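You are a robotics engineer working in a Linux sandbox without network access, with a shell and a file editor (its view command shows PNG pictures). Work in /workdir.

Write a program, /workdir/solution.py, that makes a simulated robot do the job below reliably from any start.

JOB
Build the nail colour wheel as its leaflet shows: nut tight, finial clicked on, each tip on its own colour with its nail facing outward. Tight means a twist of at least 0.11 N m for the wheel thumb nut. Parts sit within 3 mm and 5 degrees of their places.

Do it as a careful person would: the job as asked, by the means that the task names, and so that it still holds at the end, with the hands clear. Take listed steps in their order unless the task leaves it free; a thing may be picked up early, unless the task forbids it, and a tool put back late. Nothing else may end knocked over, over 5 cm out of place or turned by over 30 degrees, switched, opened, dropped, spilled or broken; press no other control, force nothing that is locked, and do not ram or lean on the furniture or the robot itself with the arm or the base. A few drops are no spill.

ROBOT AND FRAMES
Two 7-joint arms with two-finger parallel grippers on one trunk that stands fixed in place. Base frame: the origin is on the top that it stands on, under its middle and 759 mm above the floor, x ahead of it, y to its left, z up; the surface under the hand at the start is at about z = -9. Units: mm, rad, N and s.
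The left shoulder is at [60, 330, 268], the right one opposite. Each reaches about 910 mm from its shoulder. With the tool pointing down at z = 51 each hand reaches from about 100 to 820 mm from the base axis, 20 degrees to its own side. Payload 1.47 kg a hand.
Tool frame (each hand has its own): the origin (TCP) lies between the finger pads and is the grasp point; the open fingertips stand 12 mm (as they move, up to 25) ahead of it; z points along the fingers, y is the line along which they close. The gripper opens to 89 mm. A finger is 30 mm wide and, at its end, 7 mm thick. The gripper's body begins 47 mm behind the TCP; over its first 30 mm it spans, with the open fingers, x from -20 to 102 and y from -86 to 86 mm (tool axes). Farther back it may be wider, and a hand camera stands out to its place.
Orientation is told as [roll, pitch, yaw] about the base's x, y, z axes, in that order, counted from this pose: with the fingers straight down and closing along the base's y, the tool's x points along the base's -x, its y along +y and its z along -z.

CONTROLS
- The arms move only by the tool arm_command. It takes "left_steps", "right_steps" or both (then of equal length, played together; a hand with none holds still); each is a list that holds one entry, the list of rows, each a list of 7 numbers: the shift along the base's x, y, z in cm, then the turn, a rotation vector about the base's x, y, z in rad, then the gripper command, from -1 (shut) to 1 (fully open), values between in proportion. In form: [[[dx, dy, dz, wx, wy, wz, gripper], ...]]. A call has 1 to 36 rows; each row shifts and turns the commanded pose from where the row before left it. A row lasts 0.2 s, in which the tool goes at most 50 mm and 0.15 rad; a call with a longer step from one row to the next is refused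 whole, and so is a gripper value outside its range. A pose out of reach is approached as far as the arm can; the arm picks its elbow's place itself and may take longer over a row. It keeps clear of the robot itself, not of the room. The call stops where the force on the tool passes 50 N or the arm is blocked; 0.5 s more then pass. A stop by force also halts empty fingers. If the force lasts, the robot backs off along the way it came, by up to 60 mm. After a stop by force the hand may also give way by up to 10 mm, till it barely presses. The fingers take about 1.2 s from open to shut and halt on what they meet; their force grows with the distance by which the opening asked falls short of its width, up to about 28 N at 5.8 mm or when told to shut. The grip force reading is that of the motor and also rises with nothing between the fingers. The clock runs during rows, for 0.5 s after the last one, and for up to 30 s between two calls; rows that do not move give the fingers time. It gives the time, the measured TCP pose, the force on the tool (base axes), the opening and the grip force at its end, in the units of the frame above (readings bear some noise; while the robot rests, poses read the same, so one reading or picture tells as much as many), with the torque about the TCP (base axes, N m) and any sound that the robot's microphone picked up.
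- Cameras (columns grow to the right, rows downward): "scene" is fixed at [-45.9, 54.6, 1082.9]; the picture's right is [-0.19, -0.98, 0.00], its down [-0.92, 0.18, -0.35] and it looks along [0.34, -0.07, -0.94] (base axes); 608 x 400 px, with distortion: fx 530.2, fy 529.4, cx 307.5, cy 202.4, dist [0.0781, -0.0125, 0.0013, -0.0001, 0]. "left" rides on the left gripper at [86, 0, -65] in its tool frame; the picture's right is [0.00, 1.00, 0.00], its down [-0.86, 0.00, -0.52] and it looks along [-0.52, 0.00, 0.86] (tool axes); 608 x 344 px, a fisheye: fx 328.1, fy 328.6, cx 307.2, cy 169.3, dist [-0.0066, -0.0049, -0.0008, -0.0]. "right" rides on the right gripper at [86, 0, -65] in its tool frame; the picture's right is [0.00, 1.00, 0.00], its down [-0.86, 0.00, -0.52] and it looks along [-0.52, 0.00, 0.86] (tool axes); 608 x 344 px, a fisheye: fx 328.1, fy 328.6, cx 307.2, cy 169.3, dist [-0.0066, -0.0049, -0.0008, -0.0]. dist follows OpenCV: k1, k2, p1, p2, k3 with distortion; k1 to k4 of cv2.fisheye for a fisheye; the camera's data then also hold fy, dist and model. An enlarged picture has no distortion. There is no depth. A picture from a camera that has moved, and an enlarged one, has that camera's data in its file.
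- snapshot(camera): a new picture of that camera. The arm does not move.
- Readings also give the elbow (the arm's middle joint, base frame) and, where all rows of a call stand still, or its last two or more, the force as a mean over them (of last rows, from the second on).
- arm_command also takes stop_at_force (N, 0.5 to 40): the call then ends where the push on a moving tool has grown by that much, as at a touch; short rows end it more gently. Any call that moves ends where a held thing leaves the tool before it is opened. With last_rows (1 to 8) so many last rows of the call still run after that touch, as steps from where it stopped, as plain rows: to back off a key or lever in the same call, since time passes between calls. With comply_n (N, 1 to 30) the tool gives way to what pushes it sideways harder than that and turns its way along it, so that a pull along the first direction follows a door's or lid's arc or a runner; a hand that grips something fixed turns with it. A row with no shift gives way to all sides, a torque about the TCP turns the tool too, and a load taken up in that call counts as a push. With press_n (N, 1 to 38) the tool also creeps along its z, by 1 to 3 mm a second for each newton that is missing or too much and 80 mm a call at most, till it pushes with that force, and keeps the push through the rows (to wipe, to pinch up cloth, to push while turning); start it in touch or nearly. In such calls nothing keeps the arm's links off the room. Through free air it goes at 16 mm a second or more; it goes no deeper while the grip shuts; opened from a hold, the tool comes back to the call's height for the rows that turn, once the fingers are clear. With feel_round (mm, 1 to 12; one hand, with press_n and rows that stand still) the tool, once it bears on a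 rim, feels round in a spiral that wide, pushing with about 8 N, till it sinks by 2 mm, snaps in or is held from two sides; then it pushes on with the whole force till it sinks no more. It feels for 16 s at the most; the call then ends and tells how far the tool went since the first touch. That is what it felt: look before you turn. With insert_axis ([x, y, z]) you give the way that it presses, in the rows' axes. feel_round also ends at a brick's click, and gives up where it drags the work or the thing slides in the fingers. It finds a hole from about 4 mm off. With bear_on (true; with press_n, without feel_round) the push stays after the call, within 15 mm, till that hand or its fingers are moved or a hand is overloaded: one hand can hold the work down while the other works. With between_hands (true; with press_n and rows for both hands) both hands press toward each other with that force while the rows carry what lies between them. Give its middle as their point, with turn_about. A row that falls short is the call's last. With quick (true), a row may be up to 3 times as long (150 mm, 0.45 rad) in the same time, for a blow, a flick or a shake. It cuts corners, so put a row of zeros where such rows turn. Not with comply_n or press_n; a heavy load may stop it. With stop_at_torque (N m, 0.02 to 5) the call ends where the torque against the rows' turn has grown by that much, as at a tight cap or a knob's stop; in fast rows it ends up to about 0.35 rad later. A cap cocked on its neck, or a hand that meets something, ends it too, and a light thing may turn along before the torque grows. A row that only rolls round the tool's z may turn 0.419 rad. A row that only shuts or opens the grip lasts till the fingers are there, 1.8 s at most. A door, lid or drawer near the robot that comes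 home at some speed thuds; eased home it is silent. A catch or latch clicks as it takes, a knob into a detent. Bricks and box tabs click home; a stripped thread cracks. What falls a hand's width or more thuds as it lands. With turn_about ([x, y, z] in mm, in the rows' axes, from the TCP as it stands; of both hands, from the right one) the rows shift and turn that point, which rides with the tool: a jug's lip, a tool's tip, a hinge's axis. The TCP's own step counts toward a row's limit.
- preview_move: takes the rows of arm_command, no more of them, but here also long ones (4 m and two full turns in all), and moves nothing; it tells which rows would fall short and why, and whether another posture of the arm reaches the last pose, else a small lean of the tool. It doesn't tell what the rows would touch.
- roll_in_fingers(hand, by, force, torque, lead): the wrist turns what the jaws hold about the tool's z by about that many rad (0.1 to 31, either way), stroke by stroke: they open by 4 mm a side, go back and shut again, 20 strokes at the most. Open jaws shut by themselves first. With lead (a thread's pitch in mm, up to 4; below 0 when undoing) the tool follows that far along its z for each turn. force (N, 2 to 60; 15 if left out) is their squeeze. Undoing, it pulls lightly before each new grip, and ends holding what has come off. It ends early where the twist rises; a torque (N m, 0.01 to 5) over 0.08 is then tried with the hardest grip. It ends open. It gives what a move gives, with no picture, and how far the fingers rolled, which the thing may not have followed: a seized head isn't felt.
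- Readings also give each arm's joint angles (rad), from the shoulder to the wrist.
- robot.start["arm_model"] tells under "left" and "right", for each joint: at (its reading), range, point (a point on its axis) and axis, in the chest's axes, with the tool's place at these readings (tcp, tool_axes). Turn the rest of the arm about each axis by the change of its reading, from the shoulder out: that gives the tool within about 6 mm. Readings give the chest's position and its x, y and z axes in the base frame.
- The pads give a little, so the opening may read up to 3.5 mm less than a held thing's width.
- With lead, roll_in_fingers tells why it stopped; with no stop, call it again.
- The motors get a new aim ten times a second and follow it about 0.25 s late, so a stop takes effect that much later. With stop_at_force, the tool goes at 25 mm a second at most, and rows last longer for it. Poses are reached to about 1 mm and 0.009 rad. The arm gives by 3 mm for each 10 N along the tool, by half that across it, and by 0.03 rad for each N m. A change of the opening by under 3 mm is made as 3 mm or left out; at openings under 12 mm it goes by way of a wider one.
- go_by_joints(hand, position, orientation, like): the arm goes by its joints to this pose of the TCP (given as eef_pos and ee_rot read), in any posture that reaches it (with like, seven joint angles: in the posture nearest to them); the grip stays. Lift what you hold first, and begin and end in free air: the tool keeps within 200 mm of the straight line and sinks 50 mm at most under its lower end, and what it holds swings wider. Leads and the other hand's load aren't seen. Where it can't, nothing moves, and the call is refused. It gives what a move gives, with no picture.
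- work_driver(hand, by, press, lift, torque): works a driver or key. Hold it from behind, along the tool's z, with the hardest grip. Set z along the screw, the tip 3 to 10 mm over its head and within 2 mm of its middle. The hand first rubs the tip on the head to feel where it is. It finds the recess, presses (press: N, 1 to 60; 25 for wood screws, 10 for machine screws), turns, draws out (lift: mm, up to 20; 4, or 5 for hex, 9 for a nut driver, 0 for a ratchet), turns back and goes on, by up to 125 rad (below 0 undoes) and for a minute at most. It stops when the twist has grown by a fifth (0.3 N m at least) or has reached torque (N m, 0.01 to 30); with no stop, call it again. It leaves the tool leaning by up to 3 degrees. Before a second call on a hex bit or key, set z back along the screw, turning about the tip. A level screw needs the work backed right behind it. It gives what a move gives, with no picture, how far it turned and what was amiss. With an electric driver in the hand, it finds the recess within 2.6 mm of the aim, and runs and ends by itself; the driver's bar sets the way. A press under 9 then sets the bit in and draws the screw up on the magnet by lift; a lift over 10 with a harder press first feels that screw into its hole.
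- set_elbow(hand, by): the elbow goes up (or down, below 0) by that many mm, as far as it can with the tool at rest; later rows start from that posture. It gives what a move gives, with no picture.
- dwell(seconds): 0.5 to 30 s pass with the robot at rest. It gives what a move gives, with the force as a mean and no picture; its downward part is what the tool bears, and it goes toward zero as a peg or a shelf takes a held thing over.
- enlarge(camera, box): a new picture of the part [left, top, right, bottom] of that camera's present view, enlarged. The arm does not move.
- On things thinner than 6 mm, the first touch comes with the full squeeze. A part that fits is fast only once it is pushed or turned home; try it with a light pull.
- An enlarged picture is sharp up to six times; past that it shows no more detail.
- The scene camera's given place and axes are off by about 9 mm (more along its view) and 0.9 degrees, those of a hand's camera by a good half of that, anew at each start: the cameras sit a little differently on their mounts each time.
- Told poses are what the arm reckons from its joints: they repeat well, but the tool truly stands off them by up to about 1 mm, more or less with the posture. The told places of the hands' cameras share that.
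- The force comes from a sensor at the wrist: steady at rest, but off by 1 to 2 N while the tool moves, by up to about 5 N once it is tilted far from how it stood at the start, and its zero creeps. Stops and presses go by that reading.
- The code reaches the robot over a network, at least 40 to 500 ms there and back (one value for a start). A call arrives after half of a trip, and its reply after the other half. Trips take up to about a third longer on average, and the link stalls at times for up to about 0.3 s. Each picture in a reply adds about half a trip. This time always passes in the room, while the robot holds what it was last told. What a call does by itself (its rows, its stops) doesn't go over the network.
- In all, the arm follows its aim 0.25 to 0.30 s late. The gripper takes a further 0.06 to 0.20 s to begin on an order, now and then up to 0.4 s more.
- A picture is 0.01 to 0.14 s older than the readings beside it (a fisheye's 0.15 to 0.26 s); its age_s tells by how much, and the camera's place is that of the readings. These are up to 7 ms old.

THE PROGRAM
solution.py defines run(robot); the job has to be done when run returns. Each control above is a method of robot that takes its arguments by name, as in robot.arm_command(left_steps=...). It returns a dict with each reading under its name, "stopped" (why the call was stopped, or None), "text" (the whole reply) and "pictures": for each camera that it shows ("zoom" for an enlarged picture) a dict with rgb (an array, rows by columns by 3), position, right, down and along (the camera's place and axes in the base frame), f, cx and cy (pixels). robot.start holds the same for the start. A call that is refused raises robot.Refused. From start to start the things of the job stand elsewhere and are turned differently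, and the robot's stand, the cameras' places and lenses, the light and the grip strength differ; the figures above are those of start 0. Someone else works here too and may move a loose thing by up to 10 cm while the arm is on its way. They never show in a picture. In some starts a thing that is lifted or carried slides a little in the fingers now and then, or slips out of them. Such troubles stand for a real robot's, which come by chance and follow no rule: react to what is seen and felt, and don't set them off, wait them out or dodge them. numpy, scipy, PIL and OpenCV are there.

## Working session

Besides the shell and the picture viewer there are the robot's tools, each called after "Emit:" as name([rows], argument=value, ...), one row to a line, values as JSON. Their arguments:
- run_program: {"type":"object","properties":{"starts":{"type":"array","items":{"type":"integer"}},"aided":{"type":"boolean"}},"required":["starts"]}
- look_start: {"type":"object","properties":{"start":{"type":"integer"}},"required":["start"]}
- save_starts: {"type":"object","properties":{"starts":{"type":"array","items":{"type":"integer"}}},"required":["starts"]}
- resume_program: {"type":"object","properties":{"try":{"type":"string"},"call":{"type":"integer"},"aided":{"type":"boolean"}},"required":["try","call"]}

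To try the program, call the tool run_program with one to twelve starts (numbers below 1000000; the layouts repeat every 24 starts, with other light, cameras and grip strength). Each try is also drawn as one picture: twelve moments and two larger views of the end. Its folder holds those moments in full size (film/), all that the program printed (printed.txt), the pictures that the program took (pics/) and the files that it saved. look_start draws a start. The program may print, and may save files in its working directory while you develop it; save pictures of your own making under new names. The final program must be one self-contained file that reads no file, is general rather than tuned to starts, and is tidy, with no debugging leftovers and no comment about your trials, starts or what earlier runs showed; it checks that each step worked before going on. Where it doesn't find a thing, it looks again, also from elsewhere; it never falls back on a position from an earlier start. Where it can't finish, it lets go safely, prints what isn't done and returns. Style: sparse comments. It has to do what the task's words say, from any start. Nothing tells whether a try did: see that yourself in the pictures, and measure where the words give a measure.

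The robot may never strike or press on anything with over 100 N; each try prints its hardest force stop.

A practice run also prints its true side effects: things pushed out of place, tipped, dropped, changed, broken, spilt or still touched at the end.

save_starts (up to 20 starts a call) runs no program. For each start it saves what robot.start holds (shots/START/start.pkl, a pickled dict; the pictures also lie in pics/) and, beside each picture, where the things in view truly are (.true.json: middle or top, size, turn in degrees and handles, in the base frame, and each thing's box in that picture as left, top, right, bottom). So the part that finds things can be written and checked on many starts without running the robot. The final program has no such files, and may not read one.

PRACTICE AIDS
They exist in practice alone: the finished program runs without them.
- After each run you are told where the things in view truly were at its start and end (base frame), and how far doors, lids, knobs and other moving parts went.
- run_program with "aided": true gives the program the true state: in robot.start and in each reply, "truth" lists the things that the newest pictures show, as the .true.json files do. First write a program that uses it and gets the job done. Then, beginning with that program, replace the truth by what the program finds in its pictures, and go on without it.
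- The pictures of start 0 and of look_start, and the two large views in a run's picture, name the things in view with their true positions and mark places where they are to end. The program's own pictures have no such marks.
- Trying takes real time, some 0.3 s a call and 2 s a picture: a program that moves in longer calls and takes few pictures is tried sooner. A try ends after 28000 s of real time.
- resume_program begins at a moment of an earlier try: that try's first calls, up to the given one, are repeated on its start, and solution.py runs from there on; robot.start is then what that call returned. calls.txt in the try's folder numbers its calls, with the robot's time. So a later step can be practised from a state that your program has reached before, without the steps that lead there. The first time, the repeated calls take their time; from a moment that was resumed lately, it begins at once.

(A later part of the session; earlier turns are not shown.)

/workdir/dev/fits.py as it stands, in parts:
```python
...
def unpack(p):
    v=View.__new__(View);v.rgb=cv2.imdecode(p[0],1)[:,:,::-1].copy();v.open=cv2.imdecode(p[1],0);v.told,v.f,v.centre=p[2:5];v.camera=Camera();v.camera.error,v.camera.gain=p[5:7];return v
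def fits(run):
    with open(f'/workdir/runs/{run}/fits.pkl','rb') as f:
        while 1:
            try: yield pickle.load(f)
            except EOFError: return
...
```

```bash
cd /workdir && cat dev/trace.py dev/t_drop.py dev/show.sh dev/smoke.py dev/replay.py dev/fits.py
```

```text
import pickle, time, traceback, os, json
np.set_printoptions(precision=1, suppress=True, linewidth=250)
S = dict(job=None, depth=0, n=0, truth=[], fits=[], t0=time.time(), views=[])
def log(*a):
    j = S['job']; t = max(x.reply['time'] for x in j.arms) if j else 0
    with open('out.txt', 'a') as f: print(f"{S['n']:4d} {t:6.0f}", ' ' * S['depth'] + ' '.join(str(round(float(x), 2)) if isinstance(x, (float, np.floating)) else str(x) for x in a), file=f)
def brief(x):
    if isinstance(x, Part): return f'{x.name}{x.middle}t{np.degrees(tilt_of(x.pose)):.0f}'
    if isinstance(x, Arm): return x.name[0]
    if isinstance(x, (str, bool, int)): return str(x)
    if isinstance(x, np.ndarray) and x.shape == (3,): return str(x.round())
    return ''
def pack(v): return (cv2.imencode('.jpg', v.rgb[:, :, ::-1], [1, 97, cv2.IMWRITE_JPEG_SAMPLING_FACTOR, cv2.IMWRITE_JPEG_SAMPLING_FACTOR_444])[1], cv2.imencode('.png', v.open)[1], v.told, v.f, v.centre, v.camera.error.copy(), v.camera.gain)
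def state(j):
    return dict(parts={k: p.pose for k, p in j.parts.items()}, stack=[p.name for p in j.stack], table=j.table, board=j.board, leaflet=j.leaflet and j.leaflet.pose, clutter=j.clutter, site=j.site,
                builder=j.builder and j.arms.index(j.builder), active=j.active and j.arms.index(j.active), measured=[(j.arms.index(a), p.name) for a, p in j.measured],
                arms=[(a.camera.error, a.camera.gain, a.aim, a.opening, a.held and a.held.name, a.hold, {k: v for k, v in a.reply.items() if k != 'pictures'}) for a in j.arms])
def restore(j, s, replies=False):
    j.parts = {k: Part(k, p) for k, p in s['parts'].items()}; j.stack = [j.parts[k] for k in s['stack']]
    j.table, j.board, j.leaflet, j.clutter, j.site = s['table'], s['board'], Part('leaflet', s['leaflet']), s['clutter'], s['site']
    j.builder, j.active = (None if s[k] is None else j.arms[s[k]] for k in ('builder', 'active'))
    j.measured = {(j.arms[a], j.parts[p]) for a, p in s['measured']}
    for a, (e, g, aim, o, h, hold, r) in zip(j.arms, s['arms']):
        a.camera.error, a.camera.gain, a.aim, a.opening, a.held, a.hold = e, g, aim, o, h and j.parts[h], hold
        if replies: a.reply = r
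def hook(cls, name, after=None, before=True, keep=False):
    f = getattr(cls, name)
    def g(self, *a, **k):
        head = name + ' ' + ' '.join(filter(None, map(brief, a)))
        if before: log(head)
        if keep: pickle.dump(state(self), open(f"state_{S['n']}.pkl", 'wb'))
        S['depth'] += 1; n = len(S['fits']); r = 'raised'; old = state(self)
        try:
            r = f(self, *a, **k); return r
        except Exception as e:
            if not getattr(e, 'seen', 0): e.seen = 1; log('!!', type(e).__name__, e, 'in', [x.name for x in traceback.extract_tb(e.__traceback__)][1:], self.active and (self.active.here().round(2).tolist(), self.active.reading('joint angles')))
            raise
        finally:
            S['depth'] -= 1
            if after:
                try: log(head if not before else ' >', *after(self, r, S['fits'][n:], old, *a))
                except Exception as e: log('log error', name, repr(e))
    setattr(cls, name, g)
_refine = refine
def refine(shape, pose, views, *a, **k):
    r = _refine(shape, pose, views, *a, **k); S['fits'].append((r.score, r.pose, next(n for n in SHAPES if SHAPES[n] is shape), views, pose))
    if len(S['fits']) > 80: S['fits'][-80] = S['fits'][-80][:3]
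    return r
def save(tag, f):
    with open('fits.pkl', 'ab') as o: pickle.dump((S['n'], tag, f[2], f[0], f[1], f[4], [pack(v) for v in f[3]], S['truth']), o)
def terr(pose, kind):
    m = place(pose, SHAPES[kind].middle); T = [t for t in S['truth'] if 'centre' in t and norm(m - t['centre']) < 12]
    if not T: return ''
    return f"err{m - T[0]['centre']}" + (f" yaw{np.degrees(wrap(bearing(pose[:3, 0]) + np.pi / 2 - np.radians(T[0]['yaw']))):.1f}" if kind == 'tip' and T[0]['tilt'] < 20 else '') + f" T{T[0]['tilt']}"
def a_examine(j, r, F, old, *a):
    if F: f = max(F[-30:], key=lambda f: f[0]); f = [g for g in F if g[2] == f[2]][-1]; save('examine', f)
    return ('->', brief(r), f[0] if F else '', terr(r.pose, r.kind) if isinstance(r, Part) else '')
def a_hold(j, r, F, old, arm):
    if not F: return ('gap', arm.gap)
    f = max(F, key=lambda f: f[0]); save('hold', f[:4] + (F[0][4],)); h = old['arms'][j.arms.index(arm)][5]; c = GRIPS[arm.held.kind].height * Z
    return (F[0][0], f[0], 'd', place(f[1], c) - place(h, c), np.degrees(rotation_between(h, f[1])), 'gap', arm.gap, terr(arm.pose @ f[1], arm.held.kind))
def a_stack(j, r, F, old, views, *a):
    save('stack', F[-1]); p = old['parts'][j.anchor().name]
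    return (len(views), r, F[-1][0], (F[-1][1] - p)[:3, 3], np.degrees(rotation_between(p, F[-1][1])), 'tilt', np.degrees(tilt_of(F[-1][1])), *((j.active.camera.error - old['arms'][old['active']][0]) * (1, 1, 1, 1e3, 1e3, 1e3),) * (len(views) > 3))
def a_aim(j, r, F, old, arm, *a):
    if F and F[-1][2] == 'post': save('post', F[-1])
    S['goal'] = None if isinstance(r, str) else (r @ inverse(arm.hold))[:3, 3]
    return ('post', F[-1][0], (F[-1][1] - F[-1][4])[:3, 3]) if F and F[-1][2] == 'post' else ()
def a_seated(j, r, F, old, p):
    o = inverse(j.seat(p)) @ p.pose
    return (r, o[:3, 3], np.degrees(rotation_between(np.eye(4), o)) if p.kind == 'tip' else np.degrees(tilt_of(o))) if norm(o[:3, 3]) < 40 else (r,)
def a_pick(j, r, F, old, arm, p, g):
    if F: save('pick', F[-1])
    return (F[-1][0] if F else '', (F[-1][1] - F[-1][4])[:3, 3] if F else '', 'polar', arm.here().round(2).tolist(), 'bite', bite(p, g), 'gap', arm.gap, 'q', arm.reading('joint angles'))
for n in ('survey', 'seek', 'hunt', 'comb', 'tighten', 'click', 'recover', 'put_aside', 'unwind', 'haul_foot', 'measure_stack', 'nudge', 'hunt_round'): hook(Job, n)
hook(Job, 'add', keep=True); hook(Job, 'stand_foot', keep=True); hook(Job, 'shift_part', keep=True)
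hook(Job, 'examine', a_examine, False); hook(Job, 'check_hold', a_hold, False); hook(Job, 'fit_stack', a_stack, False); hook(Job, 'aim_at_seat', a_aim, False)
hook(Job, 'is_seated', a_seated, False); hook(Job, 'pick', a_pick, False)
hook(Job, 'choose_site', lambda j, *a: (brief(j.builder), j.site, 'table', j.table, 'clutter', len(j.clutter)), False)
hook(Job, 'is_workable', lambda j, r, F, o, arm, p, m, *a: (r, m.cost), False)
hook(Job, 'mount', lambda j, *a: (S.update(goal=None) or '', 'q', j.active.reading('joint angles')), False)
_set_down = Job.set_down
def set_down(j, arm, goal):
    S['goal'] = (goal @ inverse(arm.hold))[:3, 3]; log('set_down', goal[:3, 3], arm.here().round(2).tolist())
    try: _set_down(j, arm, goal)
    finally: S['goal'] = None
Job.set_down = set_down
_init = Job.__init__
def init(j, robot): _init(j, robot); S['job'] = j
Job.__init__ = init
class Spy:
    def __init__(self, r): self.r = r; self.start = r.start; self.Refused = r.Refused
    def __getattr__(self, name):
        def call(**k):
            S['n'] += 1
            r = getattr(self.r, name)(**k)
            if r.get('truth') and name == 'enlarge': S['truth'] = r['truth']
            h = k.get('hand') or ('left' if 'left_steps' in k else 'right')
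            if name not in ('enlarge', 'preview_move', 'snapshot'):
                extra = [l for l in r['text'].split('\n') if l and not l.startswith(('left_', 'right_', 'chest', 'time', 'truth'))]
                if r.get('stopped') or name != 'arm_command' or 'press_n' in k or 'heard' in r['text'] or (S.get('goal') is not None and 'stop_at_force' in k):
                    log('*', name[:4], *[f'{a[:5]}={b}' for a, b in k.items() if a in ('stop_at_force', 'press_n', 'feel_round')], np.array(r[h + '_eef_pos']) - (0 if S.get('goal') is None else S['goal']), 'F', np.array(r[h + '_wrist_force']), ' | '.join(extra)[:260])
            return r
        return call
import builtins
def print(*a, **k): (log if not k and str(a[0]).startswith('Trying') else builtins.print)(*a, **k)
_run = run
def run(robot):
    try: _run(Spy(robot))
    except Exception as e: log(traceback.format_exc()); print('CRASH', repr(e)[:100])
    finally: log('real', time.time() - S['t0']); pickle.dump(state(S['job']), open('state_end.pkl', 'wb'))
_mount=Job.mount;DROPPED=set()
def drop_mount(j,arm,goal):
    part=arm.held
    if part.name in DROPPED or part.name not in ('yellow','red','brown','pink','purple','blue'): return _mount(j,arm,goal)
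    DROPPED.add(part.name);rng=np.random.default_rng(int(arm.reply['time']*10));w=j.parts['wheel']
    for _ in range(20):
        a=rng.uniform(0,6.3);r=rng.uniform(30,100);p=w.pose[:3,3]+r*np.array([np.cos(a),np.sin(a),0])+rng.uniform(60,130)*Z
        try: j.travel(arm,arm.pose_at([*arm.polar(frame(p))[:3],rng.uniform(-2,2),rng.uniform(-.2,.2),0]),False)
        except NoWay: continue
        arm.grip(40);arm.grip(0);T=arm.robot.snapshot(camera='scene').get('truth',[])
        log('DROP',part.name,'r',r,'z',p[2]-w.pose[2,3],[(np.round(t['centre']).tolist(),norm((t['centre']-w.middle)[:2]).round().item(),round(t['centre'][2]-w.pose[2,3]-5),t['tilt']) for t in T if 'tip' in t['name'] and t['tilt']>5 and norm(t['centre']-w.middle)<170])
        raise Trouble('dropped')
    return _mount(j,arm,goal)
Job.mount=drop_mount
_close=Job.close_ups
def close_ups(j,arm,point,radius,count):
    V=_close(j,arm,point,radius,count)
    if radius>60 and DROPPED:
        with open('drops.pkl','ab') as o: pickle.dump((S['n'],point,radius,state(j),[pack(v) for v in V],S['truth']),o)
    return V
Job.close_ups=close_ups
_every=Job.hunt_everywhere;SEEN=[]
_pic=Arm.picture
def picture(a,*x,**k):
    v=_pic(a,*x,**k);SEEN.extend(np.array(t['centre']) for t in S['truth'] if 'tip' in t['name']);del SEEN[:-400];return v
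Arm.picture=picture
def every(j,views=None):
    if not DROPPED: return _every(j,views)
    done=[]
    for p in SEEN[::-1]:
        if j.missing() and all(norm(p-q)>12 for q in done+[x.middle for x in j.parts.values()]):
            done.append(p);log('MISS',p);j.examine(j.builder,p)
    if j.missing(): _every(j,views)
Job.hunt_everywhere=every
#!/bin/bash
# show.sh RUNDIR FROM TO [grep pattern]: compact log
awk -v a=$2 -v b=$3 '$1>=a && $1<=b' /workdir/runs/$1/out.txt | grep -v "\* set_ \|is_workable.*True\|is_seated.*False$" | grep -E "${4:-.}" | sed -E 's/\[ */[/g; s/ *\]/]/g; s/  */ /g; s/(right|left) joints allow[^]]*\] ?\|? ?//; s/stopped in row [0-9]+ \((right|left) hand\): //; s/the force on the tool changed.*/TOUCH/; s/the (right|left) tool went since the first touch:/went/; s/\.([] ])/\1/g; s/arm_ //' | cut -c1-${W:-230}
"""runs the built solution.py against a dummy robot for some calls"""
import os,pickle,runpy,numpy as np
from scipy.spatial.transform import Rotation
os.makedirs('/tmp/smoke',exist_ok=True);os.chdir('/tmp/smoke');G=runpy.run_path('/workdir/solution.py');ST=pickle.load(open('/workdir/shots/0/start.pkl','rb'))
class Done(BaseException): pass
class R:
    Refused=KeyError;start=ST;r=dict(ST,stopped=None,text='ok');n=0
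    def arm_command(s,**k):
        h='left' if 'left_steps' in k else 'right';p=G['tool_pose'](s.r[h+'_eef_pos'],*s.r[h+'_ee_rot'][::-1])
        for r in k[h+'_steps'][0]: p=G['frame'](p[:3,3]+10*np.array(r[:3]),(G['turn'](r[3:6])@p)[:3,:3])
        s.r[h+'_eef_pos']=p[:3,3];s.r[h+'_ee_rot']=Rotation.from_matrix((p@G['POINT_DOWN'])[:3,:3]).as_euler('ZYX')[::-1];return dict(s.r)
    def set_elbow(s,**k): return dict(s.r)
    go_by_joints=preview_move=set_elbow
    def enlarge(s,**k):
        s.n+=1
        if s.n>43: raise Done
        return dict(pictures=dict(zoom=ST['pictures']['left']))
try: G['run'](R())
except Done: print('smoke ok')
"""offline helpers: job_at(run, call) -> Job with the saved state"""
exec(open('/workdir/dev/fits.py').read().split("if __name__")[0])
exec(open('/workdir/dev/tops.py').read().split("if __name__")[0].split('\n',2)[2])
_t=open('/workdir/dev/trace.py').read();exec(_t[_t.index('def restore'):_t.index('def hook')])
class RB: start=pickle.load(open('/workdir/shots/0/start.pkl','rb'));Refused=KeyError
def job_of(s): j=Job(RB);restore(j,s,True);return j
def job_at(run,n): return job_of(pickle.load(open(f'/workdir/runs/{run}/state_{n}.pkl','rb')))
"""fits.py RUN CALL...: draws the saved fits -> /tmp/m.png"""
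exec(open('/workdir/dev/off.py').read())
def unpack(p):
    v=View.__new__(View);v.rgb=cv2.imdecode(p[0],1)[:,:,::-1].copy();v.open=cv2.imdecode(p[1],0);v.told,v.f,v.centre=p[2:5];v.camera=Camera();v.camera.error,v.camera.gain=p[5:7];return v
def fits(run):
    with open(f'/workdir/runs/{run}/fits.pkl','rb') as f:
        while 1:
            try: yield pickle.load(f)
            except EOFError: return
if __name__=='__main__':
    ims=[];S=int(os.environ.get('S',300))
    for n,tag,kind,score,pose,start,P,T in fits(sys.argv[1]):
        if str(n) in sys.argv[2:]:
            V=[unpack(p) for p in P];print(n,tag,kind,round(score,2),[round(float(refine(SHAPES[kind],pose,[v],.5,(1e-3,)*3+(1e-4,)*3).score),2) for v in V]);ims+=[draw(v,SHAPES[kind],pose,S,SHAPES[kind].radius*1.6) for v in V]
    tile(ims,int(os.environ.get('C',3)))
```

```bash
cd /workdir && for s in 122 123 124 131 132 133 139 140; do echo "== $s"; W=200 dev/show.sh 029_start$s 0 100000 'DROP|Trying|MISS' | awk '{k=$3" "$4" "$5" "$6" "$7" "$8; if(k==p){c++}else{if(c)print "   (x"c" more)"; c=0; print}; p=k}' | head -18; done
```

```text
== 122
 523 838 Trying again: the nut is not tight
== 123
 282 426 Trying again: the fingers missed the collar
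 310 464 Trying again: the collar is no longer in its place
 495 718 Trying again: the held thing left the tool; the commanded pose is now the measured one
 907 1476 DROP yellow r 41.88 z 65.95 [([424.0, 417.0, 61.0], 45.0, 8, 91)]
 907 1476 Trying again: dropped
1023 1663 Trying again: the tip cannot be reached
1278 2037 DROP red r 33.24 z 67.53 [([424.0, 402.0, 61.0], 44.0, 8, 91)]
1278 2037 Trying again: dropped
1443 2291 Trying again: the held thing left the tool; the commanded pose is now the measured one
1467 2331 Trying again: the tip is no longer in its place
1663 2606 MISS [473 269 2]
1674 2620 MISS [158 430 2]
1788 2795 Trying again: the held thing left the tool; the commanded pose is now the measured one
   (x1 more)
2126 3274 MISS [199 192 26]
2138 3297 MISS [473 269 2]
2165 3340 MISS [600 416 2]
2204 3404 Trying again: the tip cannot be reached
== 124
 826 1370 DROP yellow r 51.56 z 92.61 [([288.0, -105.0, 60.0], 39.0, 8, 90)]
 826 1370 Trying again: dropped
1057 1730 DROP red r 54.36 z 73.72 [([274.0, -88.0, 60.0], 58.0, 8, 90)]
1057 1730 Trying again: dropped
1333 2147 DROP brown r 66.14 z 129.4 []
1333 2147 Trying again: dropped
1492 2370 Trying again: the fingers met something on their way to the tip
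   (x9 more)
1796 2800 DROP pink r 83.55 z 104.51 [([400.0, -245.0, 9.0], 149.0, -43, 91)]
1796 2800 Trying again: dropped
1882 2930 Trying again: the fingers met something on their way to the tip
1955 3036 DROP purple r 43.79 z 80.08 [([268.0, -69.0, 60.0], 74.0, 8, 90)]
1955 3036 Trying again: dropped
2187 3388 DROP blue r 58.41 z 80.27 [([291.0, -89.0, 60.0], 43.0, 8, 92)]
2187 3388 Trying again: dropped
2336 3609 Trying again: the tip is no longer in its place
2493 3824 MISS [430 -325 9]
2733 3964 Trying again: no clear way for the arm
== 131
1019 1629 DROP yellow r 97.82 z 85.53 [([372.0, 345.0, 13.0], 108.0, -43, 90)]
1019 1629 Trying again: dropped
1076 1708 Trying again: the held thing left the tool; the commanded pose is now the measured one
1283 1994 DROP red r 60.27 z 115.68 [([384.0, 437.0, 64.0], 28.0, 8, 92)]
1283 1994 Trying again: dropped
1767 2702 DROP brown r 48.62 z 60.59 [([327.0, 480.0, 64.0], 43.0, 8, 91)]
1767 2702 Trying again: dropped
1972 2999 DROP pink r 40.09 z 107.89 [([438.0, 487.0, 5.0], 85.0, -51, 90)]
1972 2999 Trying again: dropped
2039 3093 Trying again: the tip cannot be reached
   (x13 more)
2742 4106 Trying again: the wheel is not to be seen
   (x4 more)
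2883 4266 Trying again: the tip is no longer in its place
2939 4330 MISS [305 422 80]
2986 4389 Trying again: the wheel is not to be seen
2997 4404 Trying again: the tip is no longer in its place
3047 4468 MISS [305 422 80]
== 132
 764 1280 Trying again: the held thing left the tool; the commanded pose is now the measured one
 948 1545 DROP red r 87.94 z 108.14 [([380.0, 124.0, 9.0], 150.0, -45, 91)]
 948 1545 Trying again: dropped
 989 1600 Trying again: the fingers met something on their way to the tip
   (x18 more)
1492 2456 Trying again: the tip is no longer in its place
1690 2760 Trying again: the tip has moved
   (x4 more)
1987 3296 DROP brown r 77.72 z 81.54 [([382.0, 127.0, 9.0], 145.0, -45, 90), ([541.0, 219.0, 1.0], 91.0, -53, 89)]
1987 3296 Trying again: dropped
2051 3388 Trying again: the tip cannot be reached
   (x12 more)
2704 4400 DROP pink r 50.91 z 124.42 [([382.0, 127.0, 9.0], 145.0, -44, 90), ([489.0, 254.0, 60.0], 33.0, 7, 91), ([541.0, 219.0, 1.0], 92.0, -52, 89)]
2704 4400 Trying again: dropped
3015 4840 Trying again: the tip has moved
3141 5029 DROP purple r 32.62 z 97.43 [([382.0, 127.0, 9.0], 147.0, -41, 90), ([503.0, 271.0, 60.0], 49.0, 10, 90), ([541.0, 219.0, 1.0], 90.0, -49, 89)]
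3141 5029 Trying again: dropped
3324 5280 Trying again: the wheel is not to be seen
== 133
 495 721 Trying again: the fingers missed the nut
 508 737 Trying again: the nut is no longer in its place
 856 1407 Trying again: no clear way for the arm
 891 1490 DROP yellow r 72.45 z 116.03 [([408.0, -178.0, 13.0], 71.0, -43, 91)]
 891 1490 Trying again: dropped
 993 1637 Trying again: the tip cannot be reached
   (x15 more)
1867 2993 DROP red r 44.37 z 126.92 [([422.0, -187.0, 13.0], 72.0, -43, 91)]
1867 2993 Trying again: dropped
2086 3310 Trying again: there is no room to put the tip
   (x17 more)
2687 4324 DROP brown r 58.87 z 73.95 [([422.0, -187.0, 13.0], 72.0, -43, 91), ([327.0, -269.0, 80.0], 55.0, 24, 7)]
2687 4324 Trying again: dropped
2755 4412 Trying again: the wheel is not to be seen
   (x6 more)
2949 4627 Trying again: the tip is no longer in its place
3032 4745 MISS [638 -473 13]
3507 5440 Trying again: the wheel is not to be seen
== 139
 750 1200 DROP yellow r 51.06 z 85.0 [([408.0, 443.0, 75.0], 27.0, 24, 42)]
 750 1200 Trying again: dropped
 977 1484 MISS [408 443 75]
1183 1781 DROP red r 82.81 z 106.35 [([312.0, 508.0, 9.0], 125.0, -43, 92)]
1183 1781 Trying again: dropped
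1395 2076 DROP brown r 86.59 z 110.79 [([434.0, 486.0, 9.0], 77.0, -43, 92)]
1395 2076 Trying again: dropped
1504 2219 Trying again: the tip is no longer in its place
1703 2483 Trying again: the fingers met something on their way to the tip
1808 2623 Trying again: the tip cannot be reached
1848 2684 Trying again: the fingers met something on their way to the tip
   (x13 more)
2312 3360 DROP pink r 85.0 z 114.17 [([479.0, 365.0, 11.0], 95.0, -42, 64), ([444.0, 471.0, 9.0], 70.0, -44, 92), ([476.0, 481.0, 1.0], 100.0, -52, 91)]
2312 3360 Trying again: dropped
2373 3444 Trying again: the tip cannot be reached
2412 3489 Trying again: the wheel is not to be seen
   (x20 more)
4400 6093 Trying again: the tip is no longer in its place
== 140
 367 612 Trying again: the fingers missed the collar
 380 635 Trying again: the collar is no longer in its place
 777 1453 DROP yellow r 92.08 z 124.65 [([439.0, -218.0, 9.0], 69.0, -43, 90)]
 777 1453 Trying again: dropped
 894 1646 Trying again: the tip cannot be reached
   (x15 more)
1849 3324 DROP red r 90.96 z 105.19 [([255.0, -146.0, 9.0], 145.0, -44, 91), ([441.0, -216.0, 9.0], 71.0, -44, 90)]
1849 3324 Trying again: dropped
2020 3623 DROP brown r 94.98 z 117.93 [([441.0, -216.0, 9.0], 71.0, -44, 90), ([341.0, -321.0, 9.0], 94.0, -44, 91)]
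2020 3623 Trying again: dropped
2091 3752 Trying again: the tip is no longer in its place
   (x2 more)
2327 4165 Trying again: the wheel is not to be seen
   (x3 more)
2447 4340 Trying again: the fingers met something on their way to the tip
4982 8848 Trying again: the wheel is not to be seen
   (x2 more)
5092 9038 Trying again: the tip is no longer in its place
```

```bash
cd /workdir && cat dev/src/30_fit.py
```

```text
# ---------------------------------------------------------------- fitting shapes to pictures

Fit = namedtuple('Fit', 'score pose')
FREE = (5, 5, 5, 0.3, 0.3, 0.3)
LEVEL = (5, 5, 5, 1e-4, 1e-4, 0.3)
NEUTRAL = 0.3


def slopes(image, sigma):
    smooth = cv2.GaussianBlur(image, (0, 0), sigma) * np.float32(sigma)
    return [cv2.Sobel(smooth, -1, *order, scale=1 / 8) for order in ((1, 0), (0, 1))]


@functools.lru_cache(maxsize=7)
def slopes_of(view, sigma):
    return slopes(view.colours(), sigma)


def edges_near(view, points, normals, reach, sigma):
    """Picture edges across each outline point: their offsets (mm) and how clear they are (0 to 1)."""
    pixels = view.project(points)
    across = view.project(points + normals) - pixels
    scale, across = norm(across), unit(across)
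    half = int(reach * scale.mean()) + 4
    steps = np.arange(-half, half + 1)
    strip = pixels[:, None] + across[:, None] * steps[:, None]
    gx, gy = (sample(image, strip) for image in slopes_of(view, sigma))
    nx, ny = across.T[:, :, None, None]
    rise, drift = norm(gx * nx + gy * ny), norm(gy * nx - gx * ny)
    before, after = np.roll(rise, 1, 1), np.roll(rise, -1, 1)
    peaks = (rise > before) & (rise >= after) & (abs(steps) < half) & (sample(view.open, strip) > 0)
    crest = np.maximum(rise - ndimage.grey_opening(rise, (1, 13)) - 1.5 * drift, 0) * peaks
    offsets = steps + 0.5 * (after - before) / np.maximum(2 * rise - before - after, 1e-3) * peaks
    return offsets / scale[:, None], crest / (crest + 3.0)


def refine(shape, pose, views, reach=2.0, spread=FREE, camera=None):
    """Pulls the outline onto the pictures' edges; the score is the share of it that they bear out.

    The spread says how far the pose may stray. Each picture may shift a little, as the arm's own
    reckoning does; a camera that is given has its mounting error adjusted as well.
    """
    mount = MOUNT_SPREAD / 5 if camera else np.full(6, 1e-6)
    prior = np.concatenate([spread, mount, np.full(2 * len(views), 0.2)]) ** -2.0
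    sigmas = [round(np.clip(0.22 / view.pixel_size(place(pose, shape.middle)), 0.9, 2.2), 1) for view in views]
    moved, strips = np.zeros(len(prior)), []
    for slack in [*np.geomspace(reach, 0.25, 6), 0.25]:
        middle, strips = place(pose, shape.middle), []
        for k, view, sigma in zip(range(12, len(prior), 2), views, sigmas):
            axes, eye = view.pose[:3, :3], view.eye
            points, normals, lengths = shape.outline(frame(axes[:, :2] @ moved[k:k + 2]) @ pose, eye)
            shown = view.shows(points)
            if shown.any():
                points, normals = points[shown], normals[shown]
                width = np.hypot(slack, 0.7 * view.pixel_size(middle))
                gains = np.zeros((len(points), len(prior)))
                gains[:, :12] = np.hstack([normals, np.cross(points - middle, normals),
                                           -normals @ axes, -np.cross(points - eye, normals) @ axes])
                gains[:, k:k + 2] = normals @ axes[:, :2]
                strips.append((gains, lengths[shown], width, *edges_near(view, points, normals, 2.5 * width, sigma)))
        step = np.zeros(len(prior))
        for _ in range(4):
            stiffness, pull = np.diag(prior), -prior * moved
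            for gains, lengths, width, offsets, clear in strips:
                votes = clear ** 2 * np.exp(-0.5 * ((offsets - (gains @ step)[:, None]) / width) ** 2)
                weight = lengths / (votes.sum(1) + 0.15) / (4 * width ** 2)
                stiffness = stiffness + (gains.T * weight * votes.sum(1)) @ gains
                pull = pull + gains.T @ (weight * dot(votes, offsets))
            step = np.linalg.solve(stiffness, pull)
        moved += step
        pose = frame(middle + step[:3]) @ turn(step[3:6]) @ frame(-middle) @ pose
        if camera:
            camera.error = camera.error + step[6:12]
    found = sum(lengths @ (clear * np.exp(-0.5 * (offsets / width) ** 2)).max(1)
                for _, lengths, width, offsets, clear in strips)
    return Fit(found / (sum(strip[1].sum() for strip in strips) + shape.radius), pose)


def best(fits):
    return max(fits, key=lambda fit: fit.score)


def paint_maps(view):
    """How well each pixel goes with each paint, in the order of the paints' numbers."""
    hue, saturation, value = cv2.split(cv2.cvtColor(cv2.GaussianBlur(view.colours(), (0, 0), 0.7), cv2.COLOR_RGB2HSV))
    saturation *= value / (value + 12)
    light = value / np.median(value[view.open > 0] if view.open.any() else value)
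    coloured, dark = ramp(saturation, 0.14, 0.28), ramp(light, 0.8, 0.45)
    return [(1 - coloured) * ramp(light, 0.6, 1.0), np.maximum(coloured, dark),
            ramp(saturation, 0.25, 0.45) * ramp(abs(hue - 42), 28, 16), coloured * ramp(abs(hue - 330), 30, 18),
            (1 - coloured) * ramp(light, 0.8, 0.25), (1 - coloured) * ramp(abs(light - 0.63), 0.25, 0.12)]


def cue_maps(view, slack):
    """Edge maps by direction, then the paint maps; neutral where the picture shows nothing."""
    gx, gy = slopes(view.colours(), 0.8)
    maps = []
    for angle in around(2 * DIRECTIONS)[:DIRECTIONS]:
        c, s = np.float32(np.cos(angle)), np.float32(np.sin(angle))
        rise = norm(gx * c + gy * s)
        rise = np.maximum(rise - 0.8 * norm(gy * c - gx * s) - 0.7 * cv2.blur(rise, (5, 5)), 0)
        maps.append(cv2.dilate(rise / (rise + 2), disc(slack)))
    maps = (np.array(maps + paint_maps(view), np.float32) - NEUTRAL) * view.open + NEUTRAL
    return np.pad(maps, ((0, 0), (1, 1), (1, 1)), constant_values=NEUTRAL)


def spread_over(weights, count):
    return np.searchsorted(np.cumsum(weights), (np.arange(count) + 0.5) / count * weights.sum())[:len(weights) * count]


def cue_scores(view, layers, layer, points, shifts):
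    """The mean of the cues at these points in the camera's frame, for each shift."""
    x, y, z = points.T[:, None] + shifts.T[:, :, None]
    z = np.float32(view.f) / np.maximum(z, 10)
    column, row = (np.clip(v * z + np.float32(c + 1.5), 0, limit - 1).astype(np.int32)
                   for v, c, limit in zip((x, y), view.centre, layers.shape[:0:-1]))
    return layers.ravel().take((layer * layers.shape[1] + row) * layers.shape[2] + column).mean(1)


def search(shape, views, turns, spots, size, keep=1, cues=40, slack=1):
    """Tries the shape's middle at all the spots in all the turns, at `size` mm a pixel."""
    centre = spots.mean(0)
    bounds = box_corners([spots.min(0) - shape.radius - 12, spots.max(0) + shape.radius + 12])
    views = [view.reduced(view.pixel_size(centre) / size, view.project(bounds))
             for view in views if view.pixel_size(centre) > 0.02]
    maps, fits = [cue_maps(view, slack) for view in views], []
    for rotation in turns:
        pose, scores = frame(centre) @ rotation @ frame(-shape.middle), np.zeros(len(spots))
        for view, layers in zip(views, maps):
            axes, eye = view.pose[:3, :3], view.eye
            points, normals, lengths = shape.outline(pose, eye)
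            k = spread_over(lengths, cues)
            across = view.project(points[k] + normals[k]) - view.project(points[k])
            painted, paints, facing = shape.patches(pose, eye)
            j = spread_over(facing, cues // 2)
            layer = np.concatenate([np.round(bearing(across.T) / np.pi * DIRECTIONS).astype(int) % DIRECTIONS, paints[j]])
            near = ((np.vstack([points[k], painted[j]]) - eye) @ axes).astype(np.float32)
            shifts = ((spots - centre) @ axes).astype(np.float32)
            scores += np.concatenate([cue_scores(view, layers, layer, near, some)
                                      for some in np.array_split(shifts, len(spots) // 2000 + 1)]) / len(views)
        fits.append(Fit(scores.max(), frame(spots[scores.argmax()] - centre) @ pose))
    return sorted(fits, key=lambda fit: -fit.score)[:keep]


def block(centre, reach, step):
    """Spots on a lattice round a centre."""
    return centre + grid(*(np.arange(-(r // step), r // step + 1) * step for r in np.broadcast_to(reach, 3)))


def spins(count, span=2 * np.pi, start=np.eye(4)):
    return [frame(axes=start[:3, :3]) @ turn(Z * span * ((k + 0.5) / count - 0.5)) for k in range(count)]


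def leanings(degrees, count):
    """Turns that tilt the axis by each of these angles, toward up to `count` sides."""
    return [turn(Z * side) @ turn(Y * tilt) for tilt in np.radians(degrees)
            for side in around(max(1, round(count * np.sin(tilt))))]


def likely_kinds(views, point):
    """The small parts whose colours show near a point."""
    spots = block(point, 15, 3)
    views = [view.reduced(view.pixel_size(point), view.project(block(point, 40, 40))) for view in views]
    shares = np.mean([[sample(layer, view.project(spots)).mean() for layer in paint_maps(view)] for view in views], 0)
    return [kind for kind, paint in SMALL.items() if shares[paint - DIRECTIONS] > (0.01 if kind == 'tip' else 0.1)]


def spun(pose, views, keep):
    """The likeliest turns of a tip about its own axis."""
    shape = SHAPES['tip']
    return search(shape, views, spins(14, start=pose), block(place(pose, shape.middle), 3.6, 1.2), 1.0, keep)


def rough_shape(kind):
    return SHAPES['blank tip' if kind == 'tip' else kind]


def rough_fit(kind, views, point):
    shape = rough_shape(kind)
    spots = block(point, (12, 12, 12), 2.4)
    fits = [search(shape, views, leanings([tilt], 20), spots, 1.8, cues=24)[0] for tilt in (0, 80 if kind == 'finial' else 90)]
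    if kind == 'tip':
        fits = [spun(fit.pose, views, 1)[0] for fit in fits]
    fit = best(refine(SHAPES[kind], fit.pose, views, 1.5) for fit in fits)
    return Fit(fit.score * ramp(paint_share(SHAPES[kind], fit.pose, views), 0, 0.25), fit.pose)


def close_fit(kind, views, point, reach=10):
    """The best pose of a small part whose middle lies within reach of the point."""
    shape = rough_shape(kind)
    turns = leanings([0, 25, 50, 70, 90, 110] + ([135, 180] if kind in ('nut', 'finial') else []), 24)
    poses = [fit.pose for fit in search(shape, views, turns, block(point, reach, 2.5), 1.5, keep=4, cues=30)]
    poses += [search(shape, views, [rotation], block(point, reach, 1.5), 1.0)[0].pose
              for rotation in (turns[0], turns[-1])]
    if kind == 'nut':
        poses += [pose @ frame(19.9 * Z) @ turn(X * np.pi) for pose in poses]
    if kind == 'tip':
        poses = [fit.pose for pose in poses for fit in spun(pose, views, 2)]
    pose = best(refine(SHAPES[kind], pose, views, 1.5) for pose in poses).pose
    if kind == 'collar' and tilt_of(pose) > 1.7:
        pose = pose @ frame(2 * shape.middle) @ turn(X * np.pi)
    return polished(kind, pose, views)


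def levelled(shape, pose):
    return frame(place(pose, shape.middle)) @ turn(Z * bearing(pose[:3, 0])) @ frame(-shape.middle)


def polished(kind, pose, views):
    """Refines a pose; a tip is also tried turned a little and turned round."""
    shape = SHAPES[kind]
    spin = (0, -0.3, 0.3, np.pi - 0.25, np.pi, np.pi + 0.25) if kind == 'tip' else (0,)
    pose = best(refine(shape, pose @ turn(Z * angle), views, 1.2) for angle in spin).pose
    if tilt_of(pose) < 0.03:
        return refine(shape, levelled(shape, pose), views, 0.5, LEVEL)
    return refine(shape, pose, views, 0.5)


def large_fit(kind, views, point, reach, overview=None):
    """The best pose of the foot or the wheel; the wheel's x axis runs through its first colour."""
    shape = SHAPES[kind]
    turns = spins(4, np.pi / 5) if kind == 'wheel' else spins(1)
    pose = search(shape, overview or views, turns, block(point, reach, 4.5), 4.5 if overview else 2.5, cues=60, slack=1 if overview else 3)[0].pose
    score, pose = refine(shape, refine(shape, pose, views, 5).pose, views)
    if kind == 'wheel':
        pose = min((pose @ turn(Z * spin) for spin in around(10)), key=lambda p: wheel_misfit(p, views))
    return Fit(score, pose)


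def paint_share(shape, pose, views):
    """How well the colours go with the shape's paints, by the paint that goes worst."""
    shares = {}
    for view in views:
        points, paints, _ = shape.patches(pose, view.eye)
        view = view.reduced(2 * view.pixel_size(pose[:3, 3]), view.project(block(pose[:3, 3], 3 * shape.radius, 3 * shape.radius)))
        shown, maps = view.shows(points), paint_maps(view)
        for paint in set(paints[shown]):
            shares.setdefault(paint, []).extend(sample(maps[paint - DIRECTIONS], view.project(points[shown & (paints == paint)])))
    return min((np.mean(values) for values in shares.values()), default=0.0)


def colour_at(views, points):
    pixels = [sample(view.rgb, view.project(points))[view.shows(points)] * view.camera.gain for view in views]
    return np.median(np.vstack(pixels), axis=0) if any(map(len, pixels)) else None


def shade_misfit(colour, shade):
    """How badly a colour goes with a shade, whatever the light and the gloss on it."""
    paint = np.array(SHADES[shade])
    scatter = 0.015 ** 2 * np.eye(3) + 0.25 ** 2 * np.outer(paint, paint) + 0.12 ** 2
    miss = colour - 0.75 * paint - 0.08
    return np.log1p(miss @ np.linalg.solve(scatter, miss) / 4)


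def wheel_misfit(pose, views):
    white = colour_at(views, place(pose, lathe([(27, PLATE)])[0]))
    colours = [colour_at(views, place(pose @ turn(Z * spin), grid([44, 52, 73], [-8, 0, 8], [PLATE])))
               for spin in around(10)]
    if white is None or all(colour is None for colour in colours):
        return np.inf
    return np.mean([shade_misfit(colour / white, shade) for colour, shade in zip(colours, SHADES) if colour is not None])


def shade_misfits(pose, views):
    """How badly a tip's nail goes with each shade, judged against its white base."""
    misfits, total = np.zeros(len(SHADES)), 1e-9
    for view in views:
        points, paints, facing = SHAPES['tip'].patches(pose, view.eye)
        nail, base = (colour_at([view], points[paints == paint]) for paint in (LACQUER, WHITE))
        if nail is not None and base is not None:
            weight = facing[(paints == LACQUER) & view.shows(points)].sum()
            misfits += weight * np.array([shade_misfit(nail / base, shade) for shade in SHADES])
            total += weight
    return dict(zip(SHADES, misfits / total))


def widely_coloured(view, scale):
    colours = view.colours()
    chroma = np.ptp(colours, axis=2) / (colours.max(2) + 12) > 0.2
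    return cv2.morphologyEx(chroma.astype(np.uint8), cv2.MORPH_OPEN, disc(36 / scale))


def standing_out(view, height):
    """How much each pixel differs from its wider surroundings; large coloured things are left out."""
    colours = view.colours()
    scale = (view.eye[2] - height) / view.f
    view.open &= 1 - cv2.dilate(widely_coloured(view, scale), disc(30 / scale))
    behind = cv2.medianBlur(view.rgb, int(35 / scale) * 2 + 1) * view.camera.gain
    change = (colours - behind) / (behind.mean(2, keepdims=True) + 20)
    change = abs(change.mean(2)) + 2 * np.ptp(change, axis=2)
    change = cv2.morphologyEx(change.astype(np.float32), cv2.MORPH_OPEN, disc(5 / scale))
    return cv2.GaussianBlur(ramp(change, 0.1, 0.45), (0, 0), 3.5 / scale)


def disc(diameter):
    return cv2.getStructuringElement(cv2.MORPH_ELLIPSE, (int(diameter / 2) * 2 + 1,) * 2)
```

```bash
cd /workdir && W=260 dev/show.sh 029_start132 945 1075; echo; W=260 dev/show.sh 029_start124 1333 1560
```

```text
 948 1545 DROP red r 87.94 z 108.14 [([380.0, 124.0, 9.0], 150.0, -45, 91)]
 948 1545 !! Trouble dropped in ['shift_part', 'try_moving', '<genexpr>', 'try_plan', 'drop_mount'] ([-0.39, 356.78, 156.47, 0.33, 0.13, -0.0], array([0 , -0.4, 0.4, 2.7, 0.1, 0.7, 0.2]))
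 948 1545 Trying again: dropped
 948 1545 recover 
 950 1548 seek 
 950 1548 hunt_round [390 195 156]
 953 1551 * go_b [375.3 -4.4 291.1] F [0.4 0.3 -0.4] 
 962 1565 hunt 
 972 1579 examine l [380 125 11] -> red[379.2 124.5 11.6]t91 0.59 err[-0.8 0.5 2.6] T91
 972 1579 add red
 972 1579 shift_part red[379.2 124.5 11.6]t91
 981 1589 examine l [379 124 12] tip -> red[379.1 124.4 11.3]t91 0.6 err[-0.9 0.4 2.3] T91
 987 1595 * stop_=5 [369.8 132.3 42] F [0.3 0.3 1.2] TOUCH
 988 1598 * stop_=4 [369.8 131.8 42] F [0.5 1 1.3] TOUCH
 989 1600 !! Trouble the fingers met something on their way to the tip in ['pick', 'reach_in'] ([-0.57, 367.72, 42.97, -0.06, -0.02, 0.0], array([0.3, 0.1, 0.3, 2.6, -0 , 0.5, -0]))
 989 1600 pick l red[379.1 124.4 11.3]t91 0.61 [-0.1 -0.2 -0] polar [-0.57, 367.72, 42.97, -0.06, -0.02, 0.0] bite 7.0 gap 28.0 q [0.3 0.1 0.3 2.6 -0 0.5 -0]
 989 1600 Trying again: the fingers met something on their way to the tip
 989 1600 recover 
 991 1604 add red
 991 1604 shift_part red[379.1 124.4 11.3]t91
 997 1616 * go_b [133.6 753.5 369.9] F [0.3 0.3 -0.5] 
1001 1624 * go_b [357.6 32.6 369.7] F [-0.3 -0.3 -0.1] 
1009 1635 examine r [379 124 11] tip -> red[380.6 124.1 9.8]t91 0.56 err[0.6 0.1 0.8] T91
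1018 1650 * stop_=5 [370.7 132.7 42.4] F [-0.4 -0.7 0.8] TOUCH
1019 1653 * stop_=4 [371.1 132.8 42.4] F [-0.4 -0.4 0.6] TOUCH
1020 1656 !! Trouble the fingers met something on their way to the tip in ['pick', 'reach_in'] ([0.98, 557.57, 43.4, 1.53, 0.02, -0.0], array([0.8, 0.5, 0.2, 1.9, -0.1, 0.7, -1.4]))
1020 1656 pick r red[380.6 124.1 9.8]t91 0.63 [-0.4 0.4 0] polar [0.98, 557.57, 43.4, 1.53, 0.02, -0.0] bite 7.0 gap 27.6 q [0.8 0.5 0.2 1.9 -0.1 0.7 -1.4]
1020 1656 Trying again: the fingers met something on their way to the tip
1020 1656 recover 
1023 1661 add red
1023 1661 shift_part red[380.6 124.1 9.8]t91
1028 1672 * go_b [132.9 -753.1 370.3] F [-0.4 -0.3 -0.1] 
1032 1680 * go_b [457.1 178.9 369.8] F [0.3 0.2 -0.4] 
1041 1692 examine l [381 124 10] tip -> red[380.6 127.2 11.4]t90 0.63 err[-1.4 0.2 2.4] T90
1048 1699 * stop_=5 [370.3 135 42] F [0.6 0.3 0.5] TOUCH
1049 1703 * stop_=4 [370.6 134.9 42] F [0.6 0.3 0.4] TOUCH
1050 1705 !! Trouble the fingers met something on their way to the tip in ['pick', 'reach_in'] ([-0.56, 366.7, 42.97, -0.07, -0.01, 0.0], array([0.4, 0 , 0.2, 2.6, -0 , 0.5, -0.1]))
1050 1705 pick l red[380.6 127.2 11.4]t90 0.62 [0.2 -0.3 -0] polar [-0.56, 366.7, 42.97, -0.07, -0.01, 0.0] bite 7.0 gap 27.6 q [0.4 0 0.2 2.6 -0 0.5 -0.1]
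1050 1705 Trying again: the fingers met something on their way to the tip
1050 1705 recover 
1052 1708 add red
1052 1708 shift_part red[380.6 127.2 11.4]t90
1059 1721 * go_b [132.5 753.3 369.6] F [0.7 0 -0.5] 
1063 1730 * go_b [358.7 35.7 369.5] F [-0.4 -0.3 -0.2] 
1073 1745 examine r [381 127 11] tip -> red[382.3 127.3 9.9]t90 0.65 err[0.3 0.3 0.9] T90

1333 2147 DROP brown r 66.14 z 129.4 []
1333 2147 !! Trouble dropped in ['shift_part', 'try_moving', '<genexpr>', 'try_plan', 'drop_mount'] ([0.74, 278.16, 176.18, -1.04, 0.13, 0.0], array([0.6, -0.7, 0.2, 2.8, 0 , 1 , 1]))
1333 2147 Trying again: dropped
1333 2147 recover 
1334 2149 seek 
1334 2149 hunt_round [265 -142 176]
1346 2163 hunt 
1359 2185 examine r [163 31 5] -> 0.1 
1359 2185 comb [326 -116 67] 84
1382 2225 examine r [265 -78 52] -> red[268.9 -86.7 76.7]t0 0.69 err[-0.1 -0.7 0.7] yaw0.2 T0
1391 2236 examine r [360 -179 54] -> teal[353.7 -173.8 76.2]t0 0.66 err[-0.3 -0.8 0.2] yaw-1.0 T0
1415 2263 examine r [298 -59 67] tip 5 -> black[297.6 -59.4 76.6]t0 0.73 err[-0.4 -0.4 0.6] yaw0.5 T0
1415 2263 examine r [290 -57 50] -> black[297.6 -59.4 76.6]t0 0.73 err[-0.4 -0.4 0.6] yaw0.5 T0
1425 2275 examine r [273 -138 82] -> brown[268.6 -142.3 76.1]t0 0.67 err[0.6 -0.3 0.1] yaw0.2 T0
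1425 2275 add brown
1425 2275 shift_part brown[268.6 -142.3 76.1]t0
1425 2275 measure_stack r
1435 2285 fit_stack 3 True 0.74 [0.2 -0.5 0] [-0 0 -0.3] tilt 0.12
1446 2301 examine r [269 -142 76] tip -> brown[268.2 -142.1 76]t0 0.64 err[0.2 -0.1 -0] yaw0.1 T0
1454 2316 pick r brown[268.2 -142.1 76]t0 0.57 [0.6 0.3 0] polar [0.75, 281.78, 83.69, 1.31, -0.26, 0.0] bite 9.9 gap 18.5 q [1 -0.3 -0.1 2.8 -0.4 0.8 -0.9]
1458 2326 set_down [396.5 -285.2 0.4] [0.11, 342.85, 63.3, -1.16, -0.26, 0.0]
1459 2326 * stop_=5 [0.1 -0.3 4.6] F [-0.9 -0.1 -0.6] 
1460 2328 * stop_=3.5 [-0.1 -0.5 1.6] F [-0.9 0.1 -0.8] TOUCH
1474 2347 examine r [397 -285 28] tip -> brown[394.1 -278.5 25.6]t0 0.62 err[0.1 -0.5 0.6] yaw-0.2 T0
1474 2347 add brown
1474 2347 shift_part brown[394.1 -278.5 25.6]t0
1484 2359 examine r [394 -278 26] tip -> brown[394.4 -278.7 25.4]t0 0.56 err[0.4 -0.7 0.4] yaw-0.5 T0
1490 2366 * stop_=5 [395.1 -278.3 74.5] F [-0.9 -0.2 -0.2] TOUCH
1491 2368 * stop_=4 [395.2 -278.2 74.6] F [-0.8 -0.3 -0.3] TOUCH
1492 2370 !! Trouble the fingers met something on their way to the tip in ['pick', 'reach_in'] ([0.15, 339.17, 75.57, 0.57, -0.0, 0.0], array([-0.1, -0.1, 0.2, 2.7, 0.1, 0.6, -0.6]))
1492 2370 pick r brown[394.4 -278.7 25.4]t0 0.57 [-0.3 0.1 -0] polar [0.15, 339.17, 75.57, 0.57, -0.0, 0.0] bite 10.0 gap 28.1 q [-0.1 -0.1 0.2 2.7 0.1 0.6 -0.6]
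1492 2370 Trying again: the fingers met something on their way to the tip
1492 2370 recover 
1495 2374 add brown
1495 2374 shift_part brown[394.4 -278.7 25.4]t0
1506 2386 * go_b [311.4 -359.4 111.4] F [-0.8 0.5 -0.9] 
1507 2387 examine r [394 -279 25] tip -> brown[394.5 -278.7 25.3]t0 0.61 err[0.5 -0.7 0.3] yaw0.1 T0
1513 2393 * stop_=5 [394.9 -278.7 74.9] F [-0.9 0.3 0.8] TOUCH
1514 2395 * stop_=4 [394.8 -278.6 74.9] F [-0.5 0.1 0.6] TOUCH
1515 2398 !! Trouble the fingers met something on their way to the tip in ['pick', 'reach_in'] ([0.15, 338.72, 75.8, 0.9, -0.0, 0.0], array([0 , -0.1, 0.1, 2.7, 0 , 0.6, -0.9]))
1515 2398 pick r brown[394.5 -278.7 25.3]t0 0.58 [-0.1 0.1 -0] polar [0.15, 338.72, 75.8, 0.9, -0.0, 0.0] bite 10.0 gap 27.8 q [0 -0.1 0.1 2.7 0 0.6 -0.9]
1515 2398 Trying again: the fingers met something on their way to the tip
1515 2398 recover 
1517 2401 add brown
1517 2401 shift_part brown[394.5 -278.7 25.3]t0
1528 2412 * go_b [312.4 -358.5 111.4] F [-0.7 0.2 -1.1] 
1529 2413 examine r [395 -279 25] tip -> brown[394.5 -278.6 25.2]t0 0.61 err[0.5 -0.6 0.2] yaw-0.1 T0
1535 2421 * stop_=5 [400.7 -275.3 63.7] F [-0.7 0 1.2] TOUCH
1536 2424 * stop_=4 [398.2 -276.1 42.2] F [-0.6 0 0] TOUCH
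1537 2428 !! Trouble the fingers met something on their way to the tip in ['pick', 'reach_in'] ([0.16, 342.35, 43.15, 0.3, -0.18, -0.0], array([-0.2, 0.1, 0.4, 2.6, -0.1, 0.7, -0.2]))
1537 2428 pick r brown[394.5 -278.6 25.2]t0 0.55 [-0.3 0.1 -0] polar [0.16, 342.35, 43.15, 0.3, -0.18, -0.0] bite 9.95 gap 28.1 q [-0.2 0.1 0.4 2.6 -0.1 0.7 -0.2]
1537 2428 Trying again: the fingers met something on their way to the tip
1537 2428 recover 
1539 2431 add brown
1539 2431 shift_part brown[394.5 -278.6 25.2]t0
1552 2447 examine r [395 -279 25] tip -> brown[394.1 -278.4 24.7]t0 0.59 err[0.1 -0.4 -0.3] yaw-0.3 T0
1558 2454 * stop_=5 [394.7 -278.4 74.4] F [-0.6 -0.1 0.1] TOUCH
1559 2456 * stop_=4 [394.8 -279 74.6] F [-1 -0.1 -0.1] TOUCH
1560 2459 !! Trouble the fingers met something on their way to the tip in ['pick', 'reach_in'] ([0.15, 338.41, 75.62, -0.52, 0.0, 0.0], array([0.4, -0.2, -0.3, 2.7, -0.1, 0.6, 0.6]))
1560 2459 pick r brown[394.1 -278.4 24.7]t0 0.58 [-0.2 0.1 0] polar [0.15, 338.41, 75.62, -0.52, 0.0, 0.0] bite 10.0 gap 27.8 q [0.4 -0.2 -0.3 2.7 -0.1 0.6 0.6]
1560 2459 Trying again: the fingers met something on their way to the tip
1560 2459 recover 
```

```bash
cd /workdir && awk '$1>=985 && $1<=989' runs/029_start132/out.txt | cut -c1-400; ls runs/029_start132 | head -20; ls runs/029_start132/pics | wc -l; sed -n '980,992p' runs/029_start132/calls.txt | cut -c1-300
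```

```text
 987   1595    * arm_ stop_=5 [369.8 132.3  42. ] F [0.3 0.3 1.2] left joints allow a turn about the tool's z of: [2.967, -3.142] | stopped in row 4 (left hand): the force on the tool changed by as much as was asked; the commanded pose now lies on the row's line, as far along as the tool got
 988   1598    * arm_ stop_=4 [369.8 131.8  42. ] F [0.5 1.  1.3] left joints allow a turn about the tool's z of: [2.967, -3.142] | stopped in row 3 (left hand): the force on the tool changed by as much as was asked; the commanded pose now lies on the row's line, as far along as the tool got
 989   1600    !! Trouble the fingers met something on their way to the tip in ['pick', 'reach_in'] ([-0.57, 367.72, 42.97, -0.06, -0.02, 0.0], array([ 0.3,  0.1,  0.3,  2.6, -0. ,  0.5, -0. ]))
 989   1600   pick l red[379.1 124.4  11.3]t91 0.61 [-0.1 -0.2 -0. ] polar [-0.57, 367.72, 42.97, -0.06, -0.02, 0.0] bite 7.0 gap 28.0 q [ 0.3  0.1  0.3  2.6 -0.   0.5 -0. ]
 989   1600 Trying again: the fingers met something on their way to the tip
 989   1600 recover 
calls.txt
drops.pkl
film
film.png
fits.pkl
out.txt
pics
printed.txt
solution.py
state_1023.pkl
state_1052.pkl
state_1084.pkl
state_1106.pkl
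state_1127.pkl
state_1159.pkl
state_1193.pkl
state_1215.pkl
state_1236.pkl
state_1268.pkl
state_1299.pkl
1706
980 1588.6 s arm_command
981 1588.8 s enlarge
982 1590.4 s preview_move
983 1592.5 s arm_command
984 1592.7 s preview_move
985 1594.6 s arm_command
986 1594.8 s enlarge
987 1597.9 s arm_command
988 1599.2 s arm_command
989 1600.5 s arm_command
990 1601.7 s arm_command
991 1603.8 s arm_command
992 1605.3 s preview_move
```

```bash
cd /workdir && cat > /tmp/a.py <<'E'
exec(open('/workdir/dev/fits.py').read().split("if __name__")[0])
ims=[]
for run,ns in (('029_start132',(989,1020)),('029_start124',(1492,1454))):
    for n,tag,kind,score,pose,start,P,T in fits(run):
        if n in ns and tag=='pick':
            v=unpack(P[0]);ims.append(cv2.resize(v.rgb,(450,450)))
        if n>max(ns): break
cv2.imwrite('/tmp/m.png',np.hstack(ims)[:,:,::-1])
E
python3 /tmp/a.py
```

```text
(no output)
```

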